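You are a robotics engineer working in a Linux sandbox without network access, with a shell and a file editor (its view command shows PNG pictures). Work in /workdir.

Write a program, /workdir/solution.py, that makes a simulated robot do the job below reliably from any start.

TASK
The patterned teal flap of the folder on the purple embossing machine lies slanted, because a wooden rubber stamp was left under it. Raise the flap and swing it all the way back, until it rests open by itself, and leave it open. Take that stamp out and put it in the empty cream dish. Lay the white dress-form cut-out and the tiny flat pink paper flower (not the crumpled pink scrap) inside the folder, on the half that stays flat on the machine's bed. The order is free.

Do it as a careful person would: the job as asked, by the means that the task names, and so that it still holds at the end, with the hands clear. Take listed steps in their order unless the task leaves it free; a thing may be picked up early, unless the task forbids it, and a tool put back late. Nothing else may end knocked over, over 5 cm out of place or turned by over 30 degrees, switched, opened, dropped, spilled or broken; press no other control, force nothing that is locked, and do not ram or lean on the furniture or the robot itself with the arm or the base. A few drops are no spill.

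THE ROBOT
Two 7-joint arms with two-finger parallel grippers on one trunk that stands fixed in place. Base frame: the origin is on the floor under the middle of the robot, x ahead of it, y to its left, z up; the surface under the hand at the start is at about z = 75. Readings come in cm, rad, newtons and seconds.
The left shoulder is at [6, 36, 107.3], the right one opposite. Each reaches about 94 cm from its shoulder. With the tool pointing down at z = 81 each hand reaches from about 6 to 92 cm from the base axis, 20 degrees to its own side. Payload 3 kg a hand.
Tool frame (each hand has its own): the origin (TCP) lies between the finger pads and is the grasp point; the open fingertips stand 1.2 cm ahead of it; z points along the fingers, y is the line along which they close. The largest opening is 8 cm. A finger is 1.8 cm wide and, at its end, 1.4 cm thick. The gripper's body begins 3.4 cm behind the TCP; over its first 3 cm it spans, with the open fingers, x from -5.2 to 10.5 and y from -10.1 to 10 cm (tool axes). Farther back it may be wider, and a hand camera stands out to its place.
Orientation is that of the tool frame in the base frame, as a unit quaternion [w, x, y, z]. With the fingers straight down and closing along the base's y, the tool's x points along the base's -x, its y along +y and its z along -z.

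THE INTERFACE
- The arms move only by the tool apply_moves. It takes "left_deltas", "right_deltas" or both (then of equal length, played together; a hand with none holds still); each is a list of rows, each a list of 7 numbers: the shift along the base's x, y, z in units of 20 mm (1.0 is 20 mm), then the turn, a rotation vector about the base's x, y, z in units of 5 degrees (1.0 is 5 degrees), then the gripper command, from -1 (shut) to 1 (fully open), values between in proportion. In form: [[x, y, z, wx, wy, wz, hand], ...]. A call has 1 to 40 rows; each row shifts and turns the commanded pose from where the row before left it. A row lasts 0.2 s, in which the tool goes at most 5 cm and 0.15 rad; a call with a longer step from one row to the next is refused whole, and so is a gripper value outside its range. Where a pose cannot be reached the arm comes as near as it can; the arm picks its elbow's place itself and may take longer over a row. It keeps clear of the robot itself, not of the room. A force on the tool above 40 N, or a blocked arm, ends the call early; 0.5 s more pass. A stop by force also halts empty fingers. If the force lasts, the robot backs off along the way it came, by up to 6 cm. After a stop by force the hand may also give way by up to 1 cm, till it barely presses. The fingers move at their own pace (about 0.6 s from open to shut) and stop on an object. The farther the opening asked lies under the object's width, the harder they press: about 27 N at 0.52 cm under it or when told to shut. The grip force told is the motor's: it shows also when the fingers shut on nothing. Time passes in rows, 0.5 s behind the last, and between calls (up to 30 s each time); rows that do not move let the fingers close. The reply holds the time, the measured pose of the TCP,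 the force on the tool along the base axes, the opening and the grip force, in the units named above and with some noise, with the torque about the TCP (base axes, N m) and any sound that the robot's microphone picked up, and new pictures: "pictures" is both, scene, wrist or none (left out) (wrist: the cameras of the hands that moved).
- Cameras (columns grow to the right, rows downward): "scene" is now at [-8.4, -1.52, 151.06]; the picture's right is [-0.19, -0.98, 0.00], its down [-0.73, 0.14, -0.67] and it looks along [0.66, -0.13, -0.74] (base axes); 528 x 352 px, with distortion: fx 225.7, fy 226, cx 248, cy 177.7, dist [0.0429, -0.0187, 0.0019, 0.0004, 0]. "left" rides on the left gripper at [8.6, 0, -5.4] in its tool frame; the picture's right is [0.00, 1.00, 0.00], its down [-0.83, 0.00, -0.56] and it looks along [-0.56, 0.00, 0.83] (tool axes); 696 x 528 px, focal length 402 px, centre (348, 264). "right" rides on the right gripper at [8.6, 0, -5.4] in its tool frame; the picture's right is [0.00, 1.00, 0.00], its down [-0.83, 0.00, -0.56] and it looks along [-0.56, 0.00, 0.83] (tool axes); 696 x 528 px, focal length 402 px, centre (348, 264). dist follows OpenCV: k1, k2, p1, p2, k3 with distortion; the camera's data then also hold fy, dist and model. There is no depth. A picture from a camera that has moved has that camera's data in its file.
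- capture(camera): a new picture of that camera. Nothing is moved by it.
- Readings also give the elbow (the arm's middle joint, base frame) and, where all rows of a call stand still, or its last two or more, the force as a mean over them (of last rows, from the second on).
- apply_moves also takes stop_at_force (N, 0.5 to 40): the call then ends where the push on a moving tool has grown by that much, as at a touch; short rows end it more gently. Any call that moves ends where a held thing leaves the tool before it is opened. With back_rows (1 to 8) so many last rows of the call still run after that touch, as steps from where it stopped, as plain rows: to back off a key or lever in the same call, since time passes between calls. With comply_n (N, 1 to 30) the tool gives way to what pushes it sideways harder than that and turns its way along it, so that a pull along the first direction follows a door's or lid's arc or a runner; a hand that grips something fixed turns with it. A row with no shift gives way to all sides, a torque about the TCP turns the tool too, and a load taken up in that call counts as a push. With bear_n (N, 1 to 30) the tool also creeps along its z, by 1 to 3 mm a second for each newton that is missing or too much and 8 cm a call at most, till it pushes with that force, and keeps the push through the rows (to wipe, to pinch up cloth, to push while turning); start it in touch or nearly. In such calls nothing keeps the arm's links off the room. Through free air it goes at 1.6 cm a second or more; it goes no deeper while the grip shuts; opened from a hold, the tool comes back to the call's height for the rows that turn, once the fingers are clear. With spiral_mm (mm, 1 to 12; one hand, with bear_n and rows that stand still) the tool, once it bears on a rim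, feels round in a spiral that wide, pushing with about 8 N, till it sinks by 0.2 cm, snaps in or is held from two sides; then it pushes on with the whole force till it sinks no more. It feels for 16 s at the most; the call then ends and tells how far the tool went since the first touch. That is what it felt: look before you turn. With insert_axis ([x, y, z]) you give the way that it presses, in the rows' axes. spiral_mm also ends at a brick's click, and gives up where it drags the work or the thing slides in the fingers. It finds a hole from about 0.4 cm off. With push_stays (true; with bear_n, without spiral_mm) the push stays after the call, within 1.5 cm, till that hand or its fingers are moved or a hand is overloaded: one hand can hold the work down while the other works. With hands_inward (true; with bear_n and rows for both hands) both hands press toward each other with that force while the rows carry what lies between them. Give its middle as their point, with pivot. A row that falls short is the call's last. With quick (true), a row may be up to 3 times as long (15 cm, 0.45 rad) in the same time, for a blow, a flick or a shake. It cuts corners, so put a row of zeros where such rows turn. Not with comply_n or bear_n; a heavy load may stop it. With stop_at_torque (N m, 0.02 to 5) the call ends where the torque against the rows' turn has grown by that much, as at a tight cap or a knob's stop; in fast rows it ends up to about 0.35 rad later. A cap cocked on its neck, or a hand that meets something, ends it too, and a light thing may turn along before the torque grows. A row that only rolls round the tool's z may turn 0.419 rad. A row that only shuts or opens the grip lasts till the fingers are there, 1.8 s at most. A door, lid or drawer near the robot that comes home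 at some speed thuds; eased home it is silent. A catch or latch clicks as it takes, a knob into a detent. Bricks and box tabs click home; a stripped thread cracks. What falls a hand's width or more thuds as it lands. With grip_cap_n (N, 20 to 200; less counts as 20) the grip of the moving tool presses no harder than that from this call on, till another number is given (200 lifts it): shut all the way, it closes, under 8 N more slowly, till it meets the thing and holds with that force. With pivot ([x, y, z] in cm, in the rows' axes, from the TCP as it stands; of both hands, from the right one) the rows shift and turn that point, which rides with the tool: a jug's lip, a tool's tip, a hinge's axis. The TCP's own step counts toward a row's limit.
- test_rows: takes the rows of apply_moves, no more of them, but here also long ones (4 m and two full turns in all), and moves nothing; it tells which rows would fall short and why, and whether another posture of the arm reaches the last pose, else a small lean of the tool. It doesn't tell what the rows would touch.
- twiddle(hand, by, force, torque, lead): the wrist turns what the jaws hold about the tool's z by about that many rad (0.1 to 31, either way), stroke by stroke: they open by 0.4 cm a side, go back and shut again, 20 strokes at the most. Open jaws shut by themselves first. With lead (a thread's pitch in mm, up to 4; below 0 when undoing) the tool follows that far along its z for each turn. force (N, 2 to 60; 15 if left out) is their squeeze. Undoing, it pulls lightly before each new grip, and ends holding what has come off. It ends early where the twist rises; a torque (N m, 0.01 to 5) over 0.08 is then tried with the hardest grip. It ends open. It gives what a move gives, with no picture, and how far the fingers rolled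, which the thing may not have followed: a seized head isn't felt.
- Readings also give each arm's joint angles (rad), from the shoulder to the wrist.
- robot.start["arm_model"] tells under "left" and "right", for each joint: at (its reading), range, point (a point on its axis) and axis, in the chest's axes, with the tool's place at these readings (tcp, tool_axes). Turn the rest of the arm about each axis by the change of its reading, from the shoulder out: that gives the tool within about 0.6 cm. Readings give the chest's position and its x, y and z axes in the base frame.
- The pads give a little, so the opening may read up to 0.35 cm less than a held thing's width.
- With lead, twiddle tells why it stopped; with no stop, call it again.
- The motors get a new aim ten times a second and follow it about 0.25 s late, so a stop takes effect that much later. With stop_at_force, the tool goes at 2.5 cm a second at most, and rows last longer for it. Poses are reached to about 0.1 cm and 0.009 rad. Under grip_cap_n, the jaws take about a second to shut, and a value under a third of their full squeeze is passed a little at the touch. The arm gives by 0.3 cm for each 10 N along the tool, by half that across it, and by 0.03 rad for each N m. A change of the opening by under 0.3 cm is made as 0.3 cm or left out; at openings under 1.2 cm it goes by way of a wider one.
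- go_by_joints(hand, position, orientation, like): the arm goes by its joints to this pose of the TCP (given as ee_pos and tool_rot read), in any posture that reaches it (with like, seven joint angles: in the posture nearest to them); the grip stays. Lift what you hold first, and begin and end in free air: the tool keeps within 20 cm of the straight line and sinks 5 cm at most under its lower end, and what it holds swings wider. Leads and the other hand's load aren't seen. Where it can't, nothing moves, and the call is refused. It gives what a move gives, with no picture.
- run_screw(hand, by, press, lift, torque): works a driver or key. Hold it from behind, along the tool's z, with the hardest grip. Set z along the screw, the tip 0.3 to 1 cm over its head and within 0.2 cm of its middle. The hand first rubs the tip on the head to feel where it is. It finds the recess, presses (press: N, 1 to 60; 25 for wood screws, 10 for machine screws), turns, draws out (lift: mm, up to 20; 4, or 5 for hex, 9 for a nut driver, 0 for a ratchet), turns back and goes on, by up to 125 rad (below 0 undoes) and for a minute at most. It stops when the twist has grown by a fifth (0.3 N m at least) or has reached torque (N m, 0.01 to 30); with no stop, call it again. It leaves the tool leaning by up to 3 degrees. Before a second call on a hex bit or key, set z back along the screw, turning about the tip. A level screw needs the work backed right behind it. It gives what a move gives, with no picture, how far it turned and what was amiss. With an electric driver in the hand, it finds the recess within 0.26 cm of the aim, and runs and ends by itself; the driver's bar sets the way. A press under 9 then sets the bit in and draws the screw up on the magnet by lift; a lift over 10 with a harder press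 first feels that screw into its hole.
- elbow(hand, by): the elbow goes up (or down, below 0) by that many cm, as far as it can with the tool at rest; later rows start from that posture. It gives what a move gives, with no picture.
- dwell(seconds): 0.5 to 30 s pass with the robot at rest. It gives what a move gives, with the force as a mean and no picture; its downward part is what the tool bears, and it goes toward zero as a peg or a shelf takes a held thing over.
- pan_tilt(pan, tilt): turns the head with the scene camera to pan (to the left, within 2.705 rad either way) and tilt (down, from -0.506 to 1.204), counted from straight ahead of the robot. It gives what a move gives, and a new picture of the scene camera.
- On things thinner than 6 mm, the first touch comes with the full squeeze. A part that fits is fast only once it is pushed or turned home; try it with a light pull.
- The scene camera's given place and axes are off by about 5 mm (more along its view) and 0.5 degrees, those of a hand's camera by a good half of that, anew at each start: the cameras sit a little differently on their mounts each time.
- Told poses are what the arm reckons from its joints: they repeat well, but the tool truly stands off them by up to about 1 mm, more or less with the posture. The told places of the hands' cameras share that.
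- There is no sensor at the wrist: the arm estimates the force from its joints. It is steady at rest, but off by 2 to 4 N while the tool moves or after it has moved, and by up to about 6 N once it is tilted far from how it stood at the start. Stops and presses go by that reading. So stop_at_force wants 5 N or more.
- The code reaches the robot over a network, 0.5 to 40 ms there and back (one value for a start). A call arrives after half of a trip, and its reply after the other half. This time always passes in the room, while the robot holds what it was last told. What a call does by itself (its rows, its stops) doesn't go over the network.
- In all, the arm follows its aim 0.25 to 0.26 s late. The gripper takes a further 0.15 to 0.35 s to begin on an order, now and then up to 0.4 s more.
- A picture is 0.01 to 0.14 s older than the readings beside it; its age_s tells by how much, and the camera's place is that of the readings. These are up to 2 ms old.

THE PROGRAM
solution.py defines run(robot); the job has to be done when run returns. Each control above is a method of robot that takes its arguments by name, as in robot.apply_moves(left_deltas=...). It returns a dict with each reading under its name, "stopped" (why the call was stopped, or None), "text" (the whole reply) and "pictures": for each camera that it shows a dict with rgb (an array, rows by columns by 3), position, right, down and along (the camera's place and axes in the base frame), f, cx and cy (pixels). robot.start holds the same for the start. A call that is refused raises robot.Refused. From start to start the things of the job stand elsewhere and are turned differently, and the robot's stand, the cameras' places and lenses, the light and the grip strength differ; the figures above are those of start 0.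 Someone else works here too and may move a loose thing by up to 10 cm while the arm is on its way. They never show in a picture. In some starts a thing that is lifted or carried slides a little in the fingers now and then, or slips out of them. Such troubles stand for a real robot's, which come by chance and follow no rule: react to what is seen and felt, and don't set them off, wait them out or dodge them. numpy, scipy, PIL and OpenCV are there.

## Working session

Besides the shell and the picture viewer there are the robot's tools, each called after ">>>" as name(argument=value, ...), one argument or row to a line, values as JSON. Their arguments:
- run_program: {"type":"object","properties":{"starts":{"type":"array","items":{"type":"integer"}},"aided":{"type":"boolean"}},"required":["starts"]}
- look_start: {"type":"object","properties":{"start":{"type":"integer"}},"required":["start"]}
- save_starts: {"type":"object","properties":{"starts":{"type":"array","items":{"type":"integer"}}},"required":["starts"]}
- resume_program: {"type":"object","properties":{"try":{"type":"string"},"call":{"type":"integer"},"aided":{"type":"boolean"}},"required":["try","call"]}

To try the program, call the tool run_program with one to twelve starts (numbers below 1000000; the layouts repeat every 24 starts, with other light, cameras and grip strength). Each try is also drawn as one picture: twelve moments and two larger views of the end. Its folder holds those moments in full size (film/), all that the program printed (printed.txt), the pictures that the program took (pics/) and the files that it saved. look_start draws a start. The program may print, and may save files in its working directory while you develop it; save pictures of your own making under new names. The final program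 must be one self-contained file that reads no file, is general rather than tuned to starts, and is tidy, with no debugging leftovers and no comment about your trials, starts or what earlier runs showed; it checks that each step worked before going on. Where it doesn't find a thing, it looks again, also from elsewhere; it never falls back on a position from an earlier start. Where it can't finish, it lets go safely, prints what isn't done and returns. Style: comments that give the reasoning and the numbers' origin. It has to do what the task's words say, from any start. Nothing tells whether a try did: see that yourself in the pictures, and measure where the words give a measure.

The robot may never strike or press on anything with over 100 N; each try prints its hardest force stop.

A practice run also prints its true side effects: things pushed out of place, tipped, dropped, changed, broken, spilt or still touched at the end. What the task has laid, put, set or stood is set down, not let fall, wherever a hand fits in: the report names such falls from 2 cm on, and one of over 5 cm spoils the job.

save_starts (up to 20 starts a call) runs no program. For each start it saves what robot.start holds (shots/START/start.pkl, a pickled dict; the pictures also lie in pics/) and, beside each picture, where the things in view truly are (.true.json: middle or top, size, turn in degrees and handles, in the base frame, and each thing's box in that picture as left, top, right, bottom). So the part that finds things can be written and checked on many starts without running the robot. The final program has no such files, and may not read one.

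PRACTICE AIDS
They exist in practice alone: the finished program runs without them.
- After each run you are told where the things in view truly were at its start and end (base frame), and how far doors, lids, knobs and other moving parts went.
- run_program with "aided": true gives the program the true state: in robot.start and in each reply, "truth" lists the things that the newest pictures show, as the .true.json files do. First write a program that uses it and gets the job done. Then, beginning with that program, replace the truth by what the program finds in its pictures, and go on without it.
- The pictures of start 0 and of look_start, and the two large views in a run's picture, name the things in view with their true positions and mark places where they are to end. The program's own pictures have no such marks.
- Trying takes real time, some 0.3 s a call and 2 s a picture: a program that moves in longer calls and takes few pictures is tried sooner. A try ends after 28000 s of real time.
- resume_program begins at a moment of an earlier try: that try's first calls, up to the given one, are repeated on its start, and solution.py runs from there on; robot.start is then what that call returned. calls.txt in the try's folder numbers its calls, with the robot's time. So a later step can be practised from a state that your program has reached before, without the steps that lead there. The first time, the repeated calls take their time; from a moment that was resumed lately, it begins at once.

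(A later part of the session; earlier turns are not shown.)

```bash
cd /workdir; ls; ls src dev; wc -l src/*; cat src/1_head.py src/2_arms.py
```

```text
__pycache__
build.sh
dev
pics
runs
shots
solution.py
src
start0
dev:
a.png
b.png
base.py
crops.py
data.py
ed.py
exp.sh
fallback_015.py
geo.py
log.sh
m_left0.png
m_left1.png
m_left2.png
m_left3.png
m_right0.png
m_right1.png
m_right2.png
m_right3.png
mont.py
odd.sh
plantest.py
pt.py
replay.py
show.py
src_015
src_018
stampstudy.py
t1.py
t_att.py
t_base.py
t_cal.py
t_clutter.py
t_col.py
t_fallen.py
t_fing.py
t_hide.py
t_land.py
t_machine.py
t_match.py
t_plan.py
t_rect.py
t_stampsil.py
t_stereo.py
t_tv.py
t_vis.py
t_why.py
truth.py
tumble.py

src:
1_head.py
2_arms.py
3_eyes.py
3_truth.py
4_plan.py
5_job.py
5_job_aided.py
9_dev.py
9_drop.py
9_exp.py
  134 src/1_head.py
  187 src/2_arms.py
  433 src/3_eyes.py
   30 src/3_truth.py
  247 src/4_plan.py
  334 src/5_job.py
   89 src/5_job_aided.py
   68 src/9_dev.py
   38 src/9_drop.py
   18 src/9_exp.py
 1578 total
"""Open the embossing folder, put the stamp in the dish, lay the dress form and the flower inside.

The flap's hinge has enough friction to hold it near upright, and fully open the flap can overhang
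the dish. So the flap is first stood upright, then the stamp is moved, then the flap is eased down
to its stop, and last the two paper things are laid on the flat half.

Lengths are in cm, angles in degrees. A hand's pose is [x, y, z, yaw, tilt_x, tilt_y]: fingers
down and closing along y, turned by yaw about the vertical, then tilted by that rotation vector.
"""
import itertools
from collections import Counter
from dataclasses import dataclass, replace

import cv2
import numpy as np
from scipy import ndimage, optimize
from scipy.spatial import cKDTree
from scipy.spatial.transform import Rotation

HANDS = ("right", "left")
UP = np.array([0.0, 0.0, 1.0])

# The arm, from robot.start["arm_model"]: upper arm and forearm span 71.9 cm at most (1 cm is
# kept in reserve); the wrist lies 20.7 cm behind the TCP and 8.8 cm off the tool's axis.
ARM_SPAN, WRIST_BACK, WRIST_OFF = 70.9, 20.7, 8.8
TIP = 1.2                       # the fingertips stand this far ahead of the TCP
OPEN = 8.0                      # largest opening
TOUCH = 6.0                     # N; just over the error of the force reading

# Sizes of the things, measured by triangulation in the hand cameras' pictures.
TABLE = 75.0
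PLATFORM = TABLE + 2.6          # the machine's white base
BED = TABLE + 3.9               # top of the folder's flat half
HINGE = BED + 0.1
FLAP_HALF, FLAP_WIDTH = 7.75, 13.0      # half its length along the hinge; hinge to free edge
FLAP_UPRIGHT, FLAP_OPEN = 101.0, 150.0  # friction holds it from 76 to 104; its stop is at 150
DISH_RADIUS, DISH_RIM = 4.5, TABLE + 3.1
# The machine as boxes (along the hinge, across it to the left, height) from the hinge's middle.
MACHINE_BOXES = (
    ((-10.0, 32.5), (-16.2, 3.0), (TABLE, PLATFORM)),       # platform
    ((-8.8, 9.0), (-14.2, 1.0), (TABLE, BED)),              # bed with the flat half
    ((8.3, 17.0), (-16.8, 3.6), (TABLE, TABLE + 12.7)),     # roller housing
    ((10.5, 14.5), (-25.0, -16.8), (TABLE + 7, TABLE + 17)),  # crank
)


class GiveUp(Exception):
    """A step cannot be done; the message says which."""


def turn_z(angle):
    c, s = np.cos(np.radians(angle)), np.sin(np.radians(angle))
    return np.array([[c, -s, 0.0], [s, c, 0.0], [0.0, 0.0, 1.0]])


def unit(vector):
    return vector / np.linalg.norm(vector)


def wrap(angle, period=360.0):
    return (angle + period / 2) % period - period / 2


def make_pose(point, yaw=0.0, lean=0.0, side=0.0):
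    """A pose whose fingers lean away from the hand's camera by `lean`, and toward the tool's y by `side`."""
    return np.array([*point, yaw, *(turn_z(yaw) @ [side, -lean, 0.0])[:2]])


def axes_of(pose):
    tilt = Rotation.from_rotvec([pose[4], pose[5], 0.0], degrees=True).as_matrix()
    return tilt @ turn_z(pose[3]) @ np.diag([-1.0, 1.0, -1.0])


def shifted(pose, shift):
    return pose + np.array([*shift, 0.0, 0.0, 0.0])


def at_height(pose, z):
    return shifted(pose, (0.0, 0.0, z - pose[2]))


def steps_along(path, step, turn):
    """The poses of a path, cut into steps of at most `step` cm and `turn` degrees."""
    poses = [path[0]]
    for a, b in zip(path, path[1:]):
        angle = abs(b[3] - a[3]) + np.linalg.norm(b[4:] - a[4:])
        n = max(1, int(np.ceil(max(np.linalg.norm(b[:3] - a[:3]) / step, angle / turn))))
        poses += [a + (b - a) * k / n for k in range(1, n + 1)]
    return poses


@dataclass
class Machine:
    """Where the middle of the hinge is, which way it runs, and how far the flap is open."""
    x: float
    y: float
    yaw: float
    flap: float

    def to_base(self, points):
        return np.asarray(points, float) @ turn_z(self.yaw).T + [self.x, self.y, 0.0]

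    def to_local(self, points):
        return (np.asarray(points, float) - [self.x, self.y, 0.0]) @ turn_z(self.yaw)

    def on_flap(self, along, radius, angle=None):
        angle = np.radians(self.flap if angle is None else angle)
        return self.to_base([along, -radius * np.cos(angle), HINGE + radius * np.sin(angle)])


@dataclass
class Thing:
    """A loose thing: the middle of its underside, the heading of its length, its size, and how well it
    fitted the pictures. One that has tumbled may lie with its front end raised by any `pitch`."""
    name: str
    foot: np.ndarray
    yaw: float
    size: tuple
    fit: float
    tumbled: bool = False
    pitch: float = 0.0
    face_down: bool = False     # of the flower

    def axes(self):
        return Rotation.from_euler("ZY", [self.yaw, -self.pitch], degrees=True).as_matrix()

    def middle(self):
        return self.foot + self.axes()[:, 2] * self.size[2] / 2

    def box(self):
        length, breadth, height = self.size
        return (-length / 2, length / 2), (-breadth / 2, breadth / 2), (0.0, height)


# ---------------------------------------------------------------- moving the arms

class Arms:
    """Moves the hands through poses and keeps the newest readings."""

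    def __init__(self, robot):
        self.robot = robot
        self.readings = robot.start
        self.opening = {hand: OPEN for hand in HANDS}
        chest = np.array(robot.start["chest position"])
        self.shoulder = {hand: chest + robot.start["arm_model"][hand]["point"][0] for hand in HANDS}

    def pose(self, hand):
        w, x, y, z = self.readings[hand + "_tool_rot"]
        return self.pose_with(hand, self.readings[hand + "_ee_pos"], Rotation.from_quat([x, y, z, w]).as_matrix())

    def pose_with(self, hand, point, axes):
        tilt = Rotation.align_vectors([axes[:, 2]], [-UP])[0]
        closing = tilt.inv().apply(axes[:, 1])
        yaw = self.unwound(hand, np.degrees(np.arctan2(-closing[0], closing[1])))
        return np.array([*point, yaw, *tilt.as_rotvec(degrees=True)[:2]])

    def width(self, hand):
        return self.readings[hand + "_grip_width"]

    @staticmethod
    def unwound(hand, yaw):
        """The last joint turns from -209 to 119 degrees, mirrored between the arms: this is yaw
        counted the way round that the joint can go."""
        middle = 70.0 if hand == "right" else -70.0
        return middle + wrap(yaw - middle)

    def wrist(self, hand, pose):
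        along = axes_of(pose)[:, 2]
        behind = pose[:3] - WRIST_BACK * along
        out = behind - self.shoulder[hand]
        out -= (out @ along) * along
        return behind - WRIST_OFF * out / np.linalg.norm(out)

    def reaches(self, hand, pose):
        arm = self.wrist(hand, pose) - self.shoulder[hand]
        twist = (pose[3] - np.degrees(np.arctan2(arm[1], arm[0]))) * (1 if hand == "right" else -1)
        return 30.0 < np.linalg.norm(arm) < ARM_SPAN and -95.0 < twist < 185.0

    def move(self, hand, path, step=3.0, **options):
        """Goes through the poses at `step` cm a row. Returns why it stopped early, or None."""
        poses = steps_along([self.pose(hand), *path], step, turn=7.0)
        rows = []
        for a, b in zip(poses, poses[1:]):
            turn = Rotation.from_matrix(axes_of(b) @ axes_of(a).T).as_rotvec(degrees=True)
            rows.append([*(b[:3] - a[:3]) / 2.0, *turn / 5.0])
        for first in range(0, len(rows), 40):
            if self._send(hand, rows[first:first + 40], **options):
                break
        return self.readings["stopped"]

    def grip(self, hand, opening, **options):
        self.opening[hand] = float(np.clip(opening, 0.0, OPEN))
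        self._send(hand, [[0.0] * 6] * 3, **options)

    def _send(self, hand, rows, **options):
        command = self.opening[hand] / 4.0 - 1.0
        rows = [[float(v) for v in row] + [command] for row in rows]
        self.readings = self.robot.apply_moves(**{hand + "_deltas": rows}, **options)
        return self.readings["stopped"]


# ---------------------------------------------------------------- keeping clear

def box_skin(x, y, z, spacing=0.8):
    """Points on the faces of a box."""
    ticks = [np.linspace(low, high, int(np.ceil((high - low) / spacing)) + 1) for low, high in (x, y, z)]
    grid = np.stack(np.meshgrid(*ticks, indexing="ij"), -1)
    skin = np.ones(grid.shape[:3], bool)
    skin[1:-1, 1:-1, 1:-1] = False
    return grid[skin]


def box_distance(points, box):
    low, high = np.array(box).T
    over = np.maximum(low - points, points - high)
    return np.linalg.norm(np.maximum(over, 0.0), axis=-1) + np.minimum(over.max(-1), 0.0)


def finger_boxes(opening):
    """Pad and shank of each finger, in the tool's axes."""
    parts = (((0.0, 1.4), (-0.9, TIP)), ((0.4, 2.6), (-3.4, -0.9)))
    return [((-0.95, 0.95), tuple(sorted(side * (opening / 2 + y) for y in ys)), z)
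            for side in (-1, 1) for ys, z in parts]


# The gripper in its own axes, within the given bounds, as the other hand's camera shows it.
GRIPPER = np.vstack([box_skin(*box) for box in (
    ((-2.2, 2.2), (-10.1, 10.1), (-6.0, -3.4)),     # body, slim near the fingers
    ((-3.1, 3.1), (-10.3, 10.3), (-10.5, -6.0)),
    ((-4.5, 4.5), (-4.5, 4.5), (-17.0, -10.5)),     # flange
    ((-5.2, -2.8), (-1.6, 1.6), (-8.3, -3.4)),      # box on its back
    ((7.0, 10.6), (-1.6, 1.6), (-8.0, -3.4)),       # camera
    ((3.1, 7.0), (-1.0, 1.0), (-9.5, -5.5)),        # camera bracket
)])
WRIST_RADIUS = 7.0


class Room:
    """What a hand has to keep clear of: table, machine, flap, dish and whatever else stands about."""

    def __init__(self, arms):
        self.arms = arms
        self.machine = None
        self.dish = None
        self.clutter = cKDTree(np.zeros((0, 3)))

    def set_clutter(self, points):
        """Keeps the raised points that are not of the machine or the dish, as columns."""
        unknown = self.distance(points, self.machine, skip=("table", "clutter")) > 1.5
        unknown &= box_distance(self.machine.to_local(points)[:, :2], MACHINE_BOXES[0][:2]) > 1.5
        unknown &= np.linalg.norm(points[:, :2] - self.dish, axis=1) > DISH_RADIUS + 1.5
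        tops = np.unique(np.round(points[unknown] * 2) / 2, axis=0)
        columns = np.vstack([tops - drop * UP for drop in range(10)])
        self.clutter = cKDTree(columns[columns[:, 2] >= TABLE])

    def unclutter(self, thing):
        """A thing that is to be taken is no obstacle."""
        own = (self.clutter.data - thing.middle()) @ turn_z(thing.yaw)
        self.clutter = cKDTree(self.clutter.data[box_distance(own[:, :2], thing.box()[:2]) > 2.5])

    def distance(self, points, machine, skip=()):
        local = machine.to_local(points)
        gaps = [box_distance(local, box) for box in MACHINE_BOXES[2 if "bed" in skip else 0:]]
        if "table" not in skip:
            gaps.append(points[:, 2] - TABLE)
        if "flap" not in skip:
            c, s = np.cos(np.radians(machine.flap)), np.sin(np.radians(machine.flap))
            in_flap = (local - HINGE * UP) @ np.array([[1, 0, 0], [0, -c, s], [0, s, c]]).T
            gaps.append(box_distance(in_flap, ((-FLAP_HALF, FLAP_HALF), (0, FLAP_WIDTH), (-0.1, 0.1))))
            gaps.append(box_distance(in_flap, ((-1.7, 1.7), (0, FLAP_WIDTH + 0.9), (-0.1, 0.2))))
        if self.dish is not None and "dish" not in skip:
            out, over = np.linalg.norm(points[:, :2] - self.dish, axis=1) - DISH_RADIUS, points[:, 2] - DISH_RIM
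            gaps.append(np.hypot(np.maximum(out, 0), np.maximum(over, 0)) + np.minimum(np.maximum(out, over), 0))
        gaps = np.min(gaps, axis=0)
        if "clutter" not in skip:
            # Plain or clear parts show no edges. So clutter counts 1 cm larger than seen, and up to
            # 2 cm beside it and 6 cm over the table the gap counts as barely enough.
            low = points[:, 2] < TABLE + 13.0
            seen = self.clutter.query(points[low], distance_upper_bound=4.0)[0] - 1.0
            beside = self.clutter.query(points[low] * (1, 1, 0) + TABLE * UP, distance_upper_bound=5.0)[0] - 2.0
            doubt = np.maximum(np.maximum(beside, points[low, 2] - TABLE - 6.0), 0.75)
            gaps[low] = np.min([gaps[low], seen, doubt], axis=0)
        return gaps

    def in_dish(self, thing):
        return self.dish is not None and np.linalg.norm(thing.middle()[:2] - self.dish) < DISH_RADIUS - 2.5

    def clearance(self, hand, path, opening, load=None, touch=(), machine=None, enough=0.0):
        """The least gap between hand and room along the path (-inf if out of reach). `load` holds
        points of a carried thing in the tool's axes; `touch` names what fingers and load may meet.
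        It ends early once the gap is under `enough`."""
        machine = machine or self.machine
        poses = steps_along(path, step=2.0, turn=10.0)
        if not all(self.arms.reaches(hand, pose) for pose in poses):
            return -np.inf
        fingers = np.vstack([box_skin(*box) for box in finger_boxes(opening)] + ([] if load is None else [load]))
        least = np.inf
        for pose in poses[::-1]:
            axes = axes_of(pose)
            least = min(least,
                        self.distance(GRIPPER @ axes.T + pose[:3], machine).min(),
                        self.distance(fingers @ axes.T + pose[:3], machine, touch).min(),
                        self.distance(self.arms.wrist(hand, pose)[None], machine)[0] - WRIST_RADIUS)
            if least < enough:
                break
        return least


def best_option(options, clearance, wanted=1.5, least=0.7):
    """The best of (cost, option) pairs, where each cm of clearance missing to `wanted` costs 40;
    (inf, None) if none has `least`, which covers the error of what is seen and of the hand's points."""
    best, best_cost = None, np.inf
    for cost, option in sorted(options, key=lambda pair: pair[0]):
        if cost >= best_cost:
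            break
        gap = clearance(option, least)
        if gap >= least and cost + 40 * max(0.0, wanted - gap) < best_cost:
            best, best_cost = option, cost + 40 * max(0.0, wanted - gap)
    return best_cost, best
```

```bash
cd /workdir; cat src/3_eyes.py
```

```text
# ---------------------------------------------------------------- seeing

class View:
    """A picture of a hand's camera as log brightness and two log colour ratios, which shadows
    hardly change. The fingers' grey shanks give the white balance."""

    def __init__(self, picture, pose, opening, load=None):
        self.pose = pose
        self.position = np.array(picture["position"], float)
        self.axes = np.array([picture[name] for name in ("right", "down", "along")])
        self.focal, self.centre = picture["f"], np.array([picture["cx"], picture["cy"]])
        self.burnt = picture["rgb"][..., 1] > 250
        logs = np.log(cv2.GaussianBlur(picture["rgb"].astype(np.float32), (0, 0), 0.8) + 3.0)
        self.colours = np.dstack([logs[..., 1], logs[..., 0] - logs[..., 1], logs[..., 2] - logs[..., 1]])
        shanks = np.array([[0.95, side * (opening / 2 + 1.3), -1.65] for side in (-1, 1)]) @ axes_of(pose).T + pose[:3]
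        patches = [self.colours[v - 12:v + 12, u - 12:u + 12, 1:].reshape(-1, 2) for u, v in self.project(shanks).astype(int)]
        self.colours[..., 1:] -= np.median(np.vstack(patches), axis=0)
        self.free = np.ones(self.burnt.shape, bool)
        for points in [box_skin(*box, 9.0) for box in finger_boxes(opening)] + ([] if load is None else [load]):
            self.hide(points @ axes_of(pose).T + pose[:3], 10)

    def hide(self, points, margin):
        """What lies behind these points' hull, or within `margin` pixels of it, counts as not seen."""
        cover = np.zeros(self.free.shape, np.uint8)
        cv2.fillConvexPoly(cover, cv2.convexHull(self.project(points).astype(np.int32)), 1)
        self.free &= cv2.dilate(cover, np.ones((2 * margin + 1,) * 2, np.uint8)) == 0

    def project(self, points):
        ahead = (points - self.position) @ self.axes.T
        return self.centre + self.focal * ahead[..., :2] / np.maximum(ahead[..., 2:], 0.5)

    def ray(self, pixel):
        ray = np.array([*(pixel - self.centre) / self.focal, 1.0]) @ self.axes
        return ray / np.linalg.norm(ray)

    def on_level(self, point, z):
        """Where the line of sight through the point is at height z."""
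        ray = point - self.position
        return self.position + ray * (z - self.position[2]) / ray[..., 2:]

    def mount_error(self):
        """How far the camera is from its told place, in the tool's axes. Each wide-open finger shows
        a "<" where its black pad meets the grey shank, and the corner's place on the tool is known."""
        axes = axes_of(self.pose)
        across, targets = [], []
        for side in (1, -1):
            grey = self.colours[:, ::side, 0]
            fall = np.clip(np.roll(grey, 2, 1) - np.roll(grey, -2, 1), -0.6, 0.6)
            mark = cv2.polylines(np.zeros((101, 101), np.float32), [np.array([[73, 1], [50, 50], [71, 85]])], False, 1.0)
            fit = cv2.filter2D(fall, -1, mark)[398:478, 75:155]     # 40 px, or 0.8 cm, round its usual place
            v, u = np.add(np.unravel_index(fit.argmax(), fit.shape), (398, 75))
            ray = self.ray(np.array([u if side == 1 else grey.shape[1] - 1 - u, v])) @ axes
            across.append(np.eye(3) - np.outer(ray, ray))
            targets.append(across[-1] @ [0.8, -4.9 * side, -0.47])
        return np.linalg.solve(sum(across), sum(targets)) - (self.position - self.pose[:3]) @ axes

    def sample(self, points, pixel):
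        """The colours at a map of points that lie `pixel` cm apart, and which of them are seen."""
        where = self.project(points).astype(np.float32)
        blur = 0.4 * pixel * self.focal / np.linalg.norm(points.mean((0, 1)) - self.position)
        colours = cv2.remap(cv2.GaussianBlur(self.colours, (0, 0), blur), where, None, cv2.INTER_LINEAR,
                            borderMode=cv2.BORDER_REPLICATE)
        return colours, cv2.remap(self.free.astype(np.float32), where, None, cv2.INTER_NEAREST)

    def teal(self):
        """From -1 (not teal) to 1; the folder's red-to-green ratio is -0.18, that of grey 0.02. Glare
        tells nothing, and nor does the purple housing, whose blue shows through the flap."""
        vote = np.clip((-0.06 - self.colours[..., 1]) / 0.05, -1.0, 1.0)
        return np.where(self.burnt | (self.colours[..., 2] > 0.08), np.maximum(vote, 0.0), vote) * self.free


def folder_sheets(machine):
    """The corners of the flat half and of the flap."""
    return [np.array([machine.on_flap(side * FLAP_HALF, radius, angle) for side, radius in
                      ((-1, 0.0), (1, 0.0), (1, FLAP_WIDTH), (-1, FLAP_WIDTH))]) for angle in (0.0, machine.flap)]


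def fit_machine(views, guess, fixed):
    """Lays the folder's two sheets over what is teal in the views; if `fixed`, only the flap may
    move. Returns the machine, and the share of the sheets that is teal less the share that is not."""
    votes = [cv2.resize(view.teal(), None, fx=0.5, fy=0.5, interpolation=cv2.INTER_AREA) for view in views]

    def covers(machine):
        for view, vote in zip(views, votes):
            cover = np.zeros(vote.shape, np.uint8)
            for sheet in folder_sheets(machine):
                cv2.fillConvexPoly(cover, np.round((view.project(sheet) - 0.5) * 8).astype(np.int32), 1, shift=4)
            yield vote[cover > 0]

    def misfit(values):
        return -sum(inside.sum() for inside in covers(Machine(*values)))

    def refined(values, spread):
        simplex = values + spread * np.vstack([np.zeros(4), np.diag([2.0, 2.0, 4.0, 12.0])])
        return optimize.minimize(misfit, values, method="Nelder-Mead",
                                 options=dict(initial_simplex=simplex, xatol=0.05, fatol=5.0)).x

    place = guess.x, guess.y, guess.yaw
    if fixed:
        fits = [(*place, flap) for flap in np.arange(0.0, 160.0)]
    else:
        fits = [refined(refined(np.array([*place, flap]), 1.0), 0.3) for flap in (20.0, 60.0, 100.0, 150.0)]
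    machine = Machine(*min(fits, key=misfit))
    inside = np.concatenate(list(covers(machine)))
    return machine, inside.sum() / (np.abs(inside).sum() + 1000.0)


@dataclass
class Looks:
    """The outline of a thing's top round the point where it is held, the turn after which that
    repeats, its size, and its two colour ratios."""
    outline: np.ndarray
    period: float
    size: tuple
    colour: tuple


def rosette(radius, petals=0.0):
    angles = np.radians(np.arange(0, 360, 6))
    return (radius + petals * np.cos(5 * angles))[:, None] * np.column_stack([np.cos(angles), np.sin(angles)])


# One side of the dress form, from its foot over hips, waist and bust to its neck.
FORM_SIDE = np.array([(-4.7, 1.03), (-4.55, 1.03), (-4.3, 0.45), (-3.7, 0.28), (-2.55, 0.25), (-2.5, 1.05),
                      (-2.35, 1.33), (-1.8, 1.43), (-1.0, 1.3), (0.2, 0.85), (0.7, 0.87), (1.5, 1.25), (2.05, 1.3),
                      (2.35, 1.13), (2.45, 0.38), (2.9, 0.2), (3.2, 0.3), (3.5, 0.22), (3.65, 0.05)])
LOOKS = {
    "form": Looks(np.vstack([FORM_SIDE, FORM_SIDE[::-1] * (1, -1)]), 360, (8.4, 2.4, 0.3), (0.02, -0.03)),
    "flower": Looks(rosette(0.92, 0.1), 72, (2.0, 2.0, 0.5), (0.26, 0.06)),
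    "stamp": Looks(np.array([(1, 1), (-1, 1), (-1, -1), (1, -1)]) * (2.83, 1.53), 180, (5.8, 3.2, 2.6), (0.14, -0.29)),
    "dish": Looks(rosette(DISH_RADIUS), 6, (9.0, 9.0, DISH_RIM - TABLE), (0.07, -0.06)),
}
RUBBER = (0.8, -0.2)    # the colour of the stamp's underside
FLOWER_BASE = 0.8       # across the white disc under the flower


def footprint(thing):
    """Points that cover the thing where it lies."""
    if thing.name == "stamp":
        return thing.foot + box_skin(*thing.box()) @ thing.axes().T
    outline = LOOKS[thing.name].outline
    points = np.vstack([a + (b - a) * np.linspace(0, 1, 4)[:, None] for a, b in zip(outline, np.roll(outline, 1, 0))])
    points = np.vstack([points * (1.0, squeeze) for squeeze in (1.0, 0.6, 0.2)])
    return thing.foot + np.column_stack([points, np.zeros(len(points))]) @ thing.axes().T


def level_map(middle, reach, pixel):
    ticks = np.arange(-round(reach / pixel), round(reach / pixel) + 1) * pixel
    return middle + np.dstack([*np.meshgrid(ticks, ticks), np.zeros((len(ticks),) * 2)])


def slopes(image):
    """The gradient as complex numbers; a colour ratio's step counts three times that of brightness."""
    image = cv2.GaussianBlur(image * np.float32([1, 3, 3]) if image.ndim == 3 else image, (0, 0), 0.8)
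    return cv2.Scharr(image, -1, 1, 0, scale=1 / 16) + 1j * cv2.Scharr(image, -1, 0, 1, scale=1 / 16)


def edge_field(colours):
    """Squaring a slope doubles its angle, so that bright on dark and dark on bright count alike; the
    division lets all steps over about 0.15 count alike."""
    squares = slopes(colours) ** 2
    return squares.sum(-1) / (cv2.dilate(np.abs(squares).sum(-1), np.ones((5, 5))) + 0.15 ** 2)


def likeness(colours, colour, spread):
    return np.exp(-((colours[..., 1:] - np.float32(colour)) ** 2).sum(-1) / (2 * spread ** 2))


def stencil(outline, pixel):
    """Weights that average over an outline's inside, and over the edge field along its rim."""
    half = int(np.abs(outline).max() / pixel) + 4
    fine = np.zeros((8 * half + 4,) * 2, np.float32)
    cv2.fillPoly(fine, [np.round(outline / pixel * 4 + 4 * half + 1.5).astype(np.int32)], 1.0)
    inside = cv2.resize(fine, None, fx=0.25, fy=0.25, interpolation=cv2.INTER_AREA)
    rim = slopes(inside) ** 2
    return inside / inside.sum(), rim / np.abs(rim).sum()


def match(view, colour, outlines, points, pixel, allowed, count):
    """The places in a level map where sharp edges run all round one of the outlines (by yaw) and
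    the colour inside is right: (fit, point, yaw), best first. A true thing fits by 0.35 to 0.65."""
    colours, seen = view.sample(points, pixel)
    edges, alike = seen * edge_field(colours), seen * likeness(colours, colour, 0.11)

    def mean(image, weights):
        return cv2.filter2D(image, -1, weights, borderType=cv2.BORDER_CONSTANT)

    stencils = {yaw: stencil(outline, pixel) for yaw, outline in outlines.items()}
    fits = np.array([(mean(edges.real, rim.real) + mean(edges.imag, rim.imag)) / np.maximum(mean(seen, np.abs(rim)), 0.7)
                     * np.sqrt(np.clip(mean(alike, inside) / np.maximum(mean(seen, inside), 0.5), 0, 1))
                     for inside, rim in stencils.values()])
    best = fits.max(0)
    best *= allowed & (best == ndimage.maximum_filter(best * allowed, 9))
    found = []
    for v, u in zip(*np.unravel_index(np.argsort(-best, axis=None)[:count], best.shape)):
        # Chance fits lack a side or two: the geometric mean over eight sectors of the rim shows that.
        yaw = list(stencils)[fits[:, v, u].argmax()]
        rim = stencils[yaw][1]
        half = len(rim) // 2
        edge, shown = (np.pad(image, half)[v:v + len(rim), u:u + len(rim)] for image in (edges, seen))
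        down, right = np.mgrid[-half:half + 1, -half:half + 1]
        sector = ((np.degrees(np.arctan2(down, right)) - yaw + 22.5) % 360 // 45).astype(int).ravel()
        weight = np.bincount(sector, (shown * np.abs(rim)).ravel()) + 1e-9
        support = np.maximum(np.bincount(sector, (edge * rim.conj()).real.ravel()) / weight, 0.02)
        evenness = np.exp(np.average(np.log(support), weights=weight)) / np.average(support, weights=weight)
        found.append((best[v, u] * evenness, points[v, u], yaw))
    return sorted(found, key=lambda fit: -fit[0])


def sightings(view, name, middle, reach, allowed):
    """The best fits of a thing whose top is level with `middle`: on a coarse map, then on a fine one."""
    looks = LOOKS[name]

    def turned(yaws):
        return {yaw: looks.outline @ turn_z(yaw)[:2, :2].T for yaw in yaws}

    points = level_map(middle, reach, 0.2)
    coarse = match(view, looks.colour, turned(range(0, looks.period, 12)), points, 0.2, allowed(points), 12)
    for _, point, yaw in [fit for fit in coarse[:3] if fit[0] > 0.1]:
        outlines = turned([0] if name == "dish" else range(yaw - 12, yaw + 13, 2))
        slack = 0.6
        if name == "stamp":     # the wooden sides, 2.2 cm high, are of the top's colour and join its outline
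            slack = 1.5
            for turn, top in outlines.items():
                foot = view.on_level(point + np.column_stack([top, [-2.2] * 4]), point[2]) - point
                outlines[turn] = cv2.convexHull(np.float32([*top, *foot[:, :2]]))[:, 0]
        near = level_map(point, looks.size[0] / 2 + 3.0, 0.08)
        yield match(view, looks.colour, outlines, near, 0.08, np.linalg.norm(near - point, axis=-1) < slack, 1)[0]


class WireFrame:
    """The stamp or the form as edges and coloured spots, to be fitted in any attitude."""

    def __init__(self, name):
        self.stamp = name == "stamp"
        self.colours = LOOKS[name].colour, RUBBER
        if self.stamp:      # a box: wood all round, but for its underside and a stripe along that
            half = np.diag([*LOOKS[name].outline[0], 1.25])
            edges = [(n + m - half[k], n + m + half[k], n, m) for k in range(3)
                     for n in (half[k - 1], -half[k - 1]) for m in (half[k - 2], -half[k - 2])]
            sides = [*half[:2], *-half[:2]]
            spots = [(n + 0.2 * UP, n, 0) for n in sides] + [(n - 1.1 * UP, n, 1) for n in sides]
            spots += [(way * half[2] + (x, 0, 0), way * UP, way < 0) for way in (1, -1) for x in (-1.8, 1.8)]
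        else:
            corners = np.pad(LOOKS[name].outline, ((0, 0), (0, 1)))
            edges = [(a, b, UP, -UP) for a, b in zip(corners, np.roll(corners, 1, 0))]
            spots = [((x, 0, 0), UP, 0) for x in (-1.8, 0.0, 1.8)]
        rows = []           # a point on an edge, the edge's direction, the normals of its two faces
        for a, b, *normals in edges:
            count = round(np.linalg.norm(b - a) / (0.9 if self.stamp else 0.45))
            rows += [[a + (b - a) * (k + 0.5) / count, *map(unit, (b - a, *normals))] for k in range(count)]
        self.points, self.ways, *self.normals = np.float32(rows).transpose(1, 0, 2)
        x, y, z = self.ways.T
        direction = np.where(z, 1, np.round(np.arctan2(y, x) / (np.pi / 4)) % 4)
        self.groups = np.float32(direction[:, None] == np.unique(direction))
        self.spots, self.spot_normals = np.float32([(spot, unit(normal)) for spot, normal, _ in spots]).transpose(1, 0, 2)
        self.spot_colours = np.eye(2)[[int(colour) for *_, colour in spots]]

    def scores(self, axes, middles, views, fields, machine):
        """For many poses: how well the edges in sight are borne out, times how right the colours are."""
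        bare = True
        if not self.stamp:      # the form is thin enough to slide under the bed's plate
            local = self.points @ np.float32(turn_z(machine.yaw).T @ axes).swapaxes(1, 2) + machine.to_local(middles)[:, None]
            low, high = np.array([*MACHINE_BOXES[1][:2], (PLATFORM - 0.1, BED - 0.5)]).T
            bare = ((local < low) | (local > high)).any(-1)
        support = count = colour = weight = 0.0
        for view, (edges, alike) in zip(views, fields):
            turned = np.float32(view.axes @ axes).swapaxes(1, 2)
            origin = np.float32((middles - view.position) @ view.axes.T)[:, None]
            eye = -(turned * origin).sum(-1) / np.linalg.norm(origin, axis=-1)

            def sample(image, points):
                ahead = points @ turned + origin
                flat = ahead[..., :2] / ahead[..., 2:]
                return cv2.remap(image, np.float32(flat * view.focal + view.centre), None, cv2.INTER_LINEAR), flat

            found, flat = sample(edges, self.points)
            way = self.ways @ turned
            du, dv = np.moveaxis(way[..., :2] - flat * way[..., 2:], -1, 0)
            along = (found[..., 0] * (dv ** 2 - du ** 2) - found[..., 1] * 2 * du * dv) / (du ** 2 + dv ** 2 + 1e-9)
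            shown = bare & (np.maximum(*(eye @ normals.T for normals in self.normals)) > (0.05 if self.stamp else 0.5))
            support, count = support + (shown * along) @ self.groups, count + (shown * found[..., 2]) @ self.groups
            facing = np.maximum(eye @ self.spot_normals.T, 0.0) * found[..., 2].mean(1)[:, None]
            colour = colour + (facing * (sample(alike, self.spots)[0] * self.spot_colours).sum(-1)).sum(1)
            weight = weight + facing.sum(1)
        # Edges of every direction have to be there, and a third of them has to be in sight.
        support = np.maximum(support, 0.0) / np.maximum(count, 0.35 * len(views) * self.groups.sum(0))
        return np.exp(np.log(support + 0.02).mean(1)) * np.sqrt(colour / np.maximum(weight, 0.1))

    def fit(self, views, place, reach, machine):
        """Scores random poses round the place, and improves the best by random steps, on ever sharper
        pictures. Returns the best score (0.27 to 0.5 for the true thing), and its axes and middle."""
        random = np.random.default_rng(0)
        tries, limits = int(40000 + 500 * reach ** 2), (180, 90, 180) if self.stamp else (180, 45, 0)
        middles = random.uniform((*place[:2] - reach, TABLE + 0.3), (*place[:2] + reach, BED + 3.0), (tries, 3))
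        axes = Rotation.from_euler("ZYX", random.uniform(-1, 1, (tries, 3)) * limits, degrees=True).as_matrix()
        for blur, kept, rounds in ((0.5, 10000, 6), (0.3, 2000, 20), (0.15, 300, 60), (0.07, 40, 100)):     # blur in cm
            fields = []
            for view in views:
                edges = edge_field(view.colours) * view.free
                images = np.dstack([edges.real, edges.imag, *(likeness(view.colours, c, 0.18) for c in self.colours)])
                images = cv2.GaussianBlur(images, (0, 0), blur * view.focal / np.linalg.norm(middles.mean(0) - view.position))
                fields.append((np.dstack([images[..., :2], np.float32(view.free)]), images[..., 2:].copy()))
            scores = np.concatenate([self.scores(axes[k:k + 20000], middles[k:k + 20000], views, fields, machine)
                                     for k in range(0, len(axes), 20000)])
            best = np.argsort(-scores)[:kept]
            scores, axes, middles = scores[best], axes[best], middles[best]
            for _ in range(rounds):
                shift, turn = blur * random.normal(size=(2, kept, 3)) * random.uniform(0.2, 1.2, (kept, 1))
                new = Rotation.from_rotvec(turn / 2.5).as_matrix() @ axes, middles + shift
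                new_scores = self.scores(*new, views, fields, machine)
                better = new_scores > scores
                scores[better], axes[better], middles[better] = new_scores[better], new[0][better], new[1][better]
        return scores.max(), axes[scores.argmax()], middles[scores.argmax()]


def raised_points(first, others, middle, reach):
    """Points that stand over the table: where the first view's edges agree with those of the other
    views at a height of 1 to 10 cm, and clearly better than on the table or the floor."""
    pixel = 0.15
    points = level_map(middle, reach, pixel)
    colours, seen = first.sample(points, pixel)
    mine = slopes(colours)

    def common(a, b):
        return cv2.GaussianBlur((a * b.conj()).real.sum(-1), (0, 0), 3.5)

    levels = np.array([0.0, *np.arange(TABLE, TABLE + 10.1, 0.25)])
    strength = common(mine, mine) + 0.06 ** 2
    votes, voters = np.zeros((2, len(levels), *seen.shape))
    for other, (k, z) in itertools.product(others, enumerate(levels)):
        colours, also_seen = other.sample(first.on_level(points, z), pixel)
        theirs = slopes(colours)
        also_seen = cv2.erode(also_seen, np.ones((9, 9)))
        votes[k] += also_seen * common(mine, theirs) / np.sqrt(strength * (common(theirs, theirs) + 0.06 ** 2))
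        voters[k] += also_seen
    agreement = votes / np.maximum(voters, 1)
    height, best = levels[agreement.argmax(0)], agreement.max(0)
    sure = (cv2.erode(seen, np.ones((9, 9))) * voters[1] > 0) & (height >= TABLE + 1.0)
    sure &= (best > 0.75) & (best > agreement[:3].max(0) + 0.25)
    sure = ndimage.binary_opening(sure, np.ones((3, 3))) & ((np.abs(mine) ** 2).sum(-1) > strength)
    return first.on_level(points[sure], height[sure][:, None])


class Eyes:
    """Takes pictures with the hands and finds things in them."""

    SURE = 0.3      # chance fits stay under this

    def __init__(self, robot, arms, room):
        self.robot, self.arms, self.room = robot, arms, room
        self.mount_errors = {hand: [] for hand in HANDS}
        self.first_views = [self.view(hand, robot.start["pictures"][hand]) for hand in HANDS]

    def view(self, hand, picture, load=None):
        view = View(picture, self.arms.pose(hand), self.arms.width(hand), load)
        if self.arms.width(hand) > OPEN - 0.1:
            self.mount_errors[hand].append(view.mount_error())
        if self.mount_errors[hand]:
            view.position += axes_of(view.pose) @ np.median(self.mount_errors[hand], axis=0)
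        return view

    def look(self, hand, load=None):
        return self.view(hand, self.robot.capture(camera=hand)["pictures"][hand], load)

    @staticmethod
    def rough_machine(views):
        """A first guess from the largest teal patch, if it has at least a fifth of the folder's area."""
        best, best_area = None, 40.0
        for view in views:
            _, _, stats, middles = cv2.connectedComponentsWithStats((view.teal() > 0.5).astype(np.uint8))
            for count, pixel in zip(stats[1:, cv2.CC_STAT_AREA], middles[1:]):
                ray = view.ray(pixel)
                if ray[2] < -0.4:
                    point = view.on_level(view.position + ray, BED + 2.0)
                    area = count * ((point - view.position) @ view.axes[2] / view.focal) ** 2
                    if area > best_area:
                        best, best_area = Machine(point[0], point[1] + FLAP_WIDTH / 2, 0.0, 20.0), area
        return best

    def supports(self, name):
        """What the thing may lie on: its height, the middle and reach of the search, and where it is."""
        machine, dish = self.room.machine, self.room.dish

        def within(k):
            return lambda points: box_distance(machine.to_local(points)[..., :2], MACHINE_BOXES[k][:2]) < 0

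        def in_dish(points):
            return np.linalg.norm(points[..., :2] - dish, axis=-1) < DISH_RADIUS

        on_platform, on_bed = within(0), within(1)
        desk, bed = machine.to_base([-14.0, -6.0, 0.0])[:2], machine.to_base([0.0, -6.5, 0.0])[:2]
        if name == "dish":
            return [(TABLE, desk, 32.0, lambda points: ~on_platform(points))]
        return [(TABLE, desk, 32.0, lambda points: ~on_platform(points) & ~in_dish(points)),
                (TABLE + (1.2 if name == "stamp" else 0.7), dish, 9.0, in_dish),
                (PLATFORM, bed, 15.0, lambda points: on_platform(points) & ~on_bed(points)),
                (BED, bed, 15.0, on_bed)]

    def find(self, name, views):
        """The thing where it fits best, on any support and in any of the views; or None."""
        size = LOOKS[name].size
        things = [Thing(name, top - size[2] * UP, yaw, size, fit)
                  for view, (level, middle, reach, allowed) in itertools.product(views, self.supports(name))
                  for fit, top, yaw in sightings(view, name, np.array([*middle, level + size[2]]), reach, allowed)
                  if fit > self.SURE]
        thing = max(things, key=lambda thing: thing.fit, default=None)
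        if thing and name == "flower":      # face down, it shows its white base
            top = thing.foot + size[2] * UP
            near = level_map(top, 2.0, 0.06)
            fit, base, _ = max((match(view, (0.02, -0.02), {0: rosette(FLOWER_BASE / 2)}, near, 0.06,
                                      np.linalg.norm(near - top, axis=-1) < 0.6, 1)[0] for view in views),
                               key=lambda found: found[0])
            if fit > self.SURE:
                return replace(thing, foot=base - size[2] * UP, face_down=True)
        return thing

    def find_tumbled(self, name, views, place, reach):
        """The stamp or the form within `reach` of a place, lying any way up or leaning on something; or None."""
        fit, axes, middle = WireFrame(name).fit(views, place, reach, self.room.machine)
        if fit < 0.24:
            return None
        # Across the stamp is taken the more level of its length and breadth, for the pads to close along.
        across = 0 if name == "stamp" and abs(axes[2, 0]) < abs(axes[2, 1]) + 0.25 else 1
        yaw = np.degrees(np.arctan2(-axes[0, across], axes[1, across]))
        back, _, up = -axes[:, 2] @ turn_z(yaw) * (1, 1, -1)
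        pitch = np.degrees(np.arctan2(back, up))
        if abs(wrap(pitch, 90.0)) < 12.0:       # the fit errs by up to 10 degrees
            pitch = 90.0 * round(pitch / 90.0)
        size = LOOKS[name].size
        thing = Thing(name, middle, yaw, (size[1 - across], size[across], size[2]), fit, True, pitch)
        return replace(thing, foot=2 * middle - thing.middle())
```

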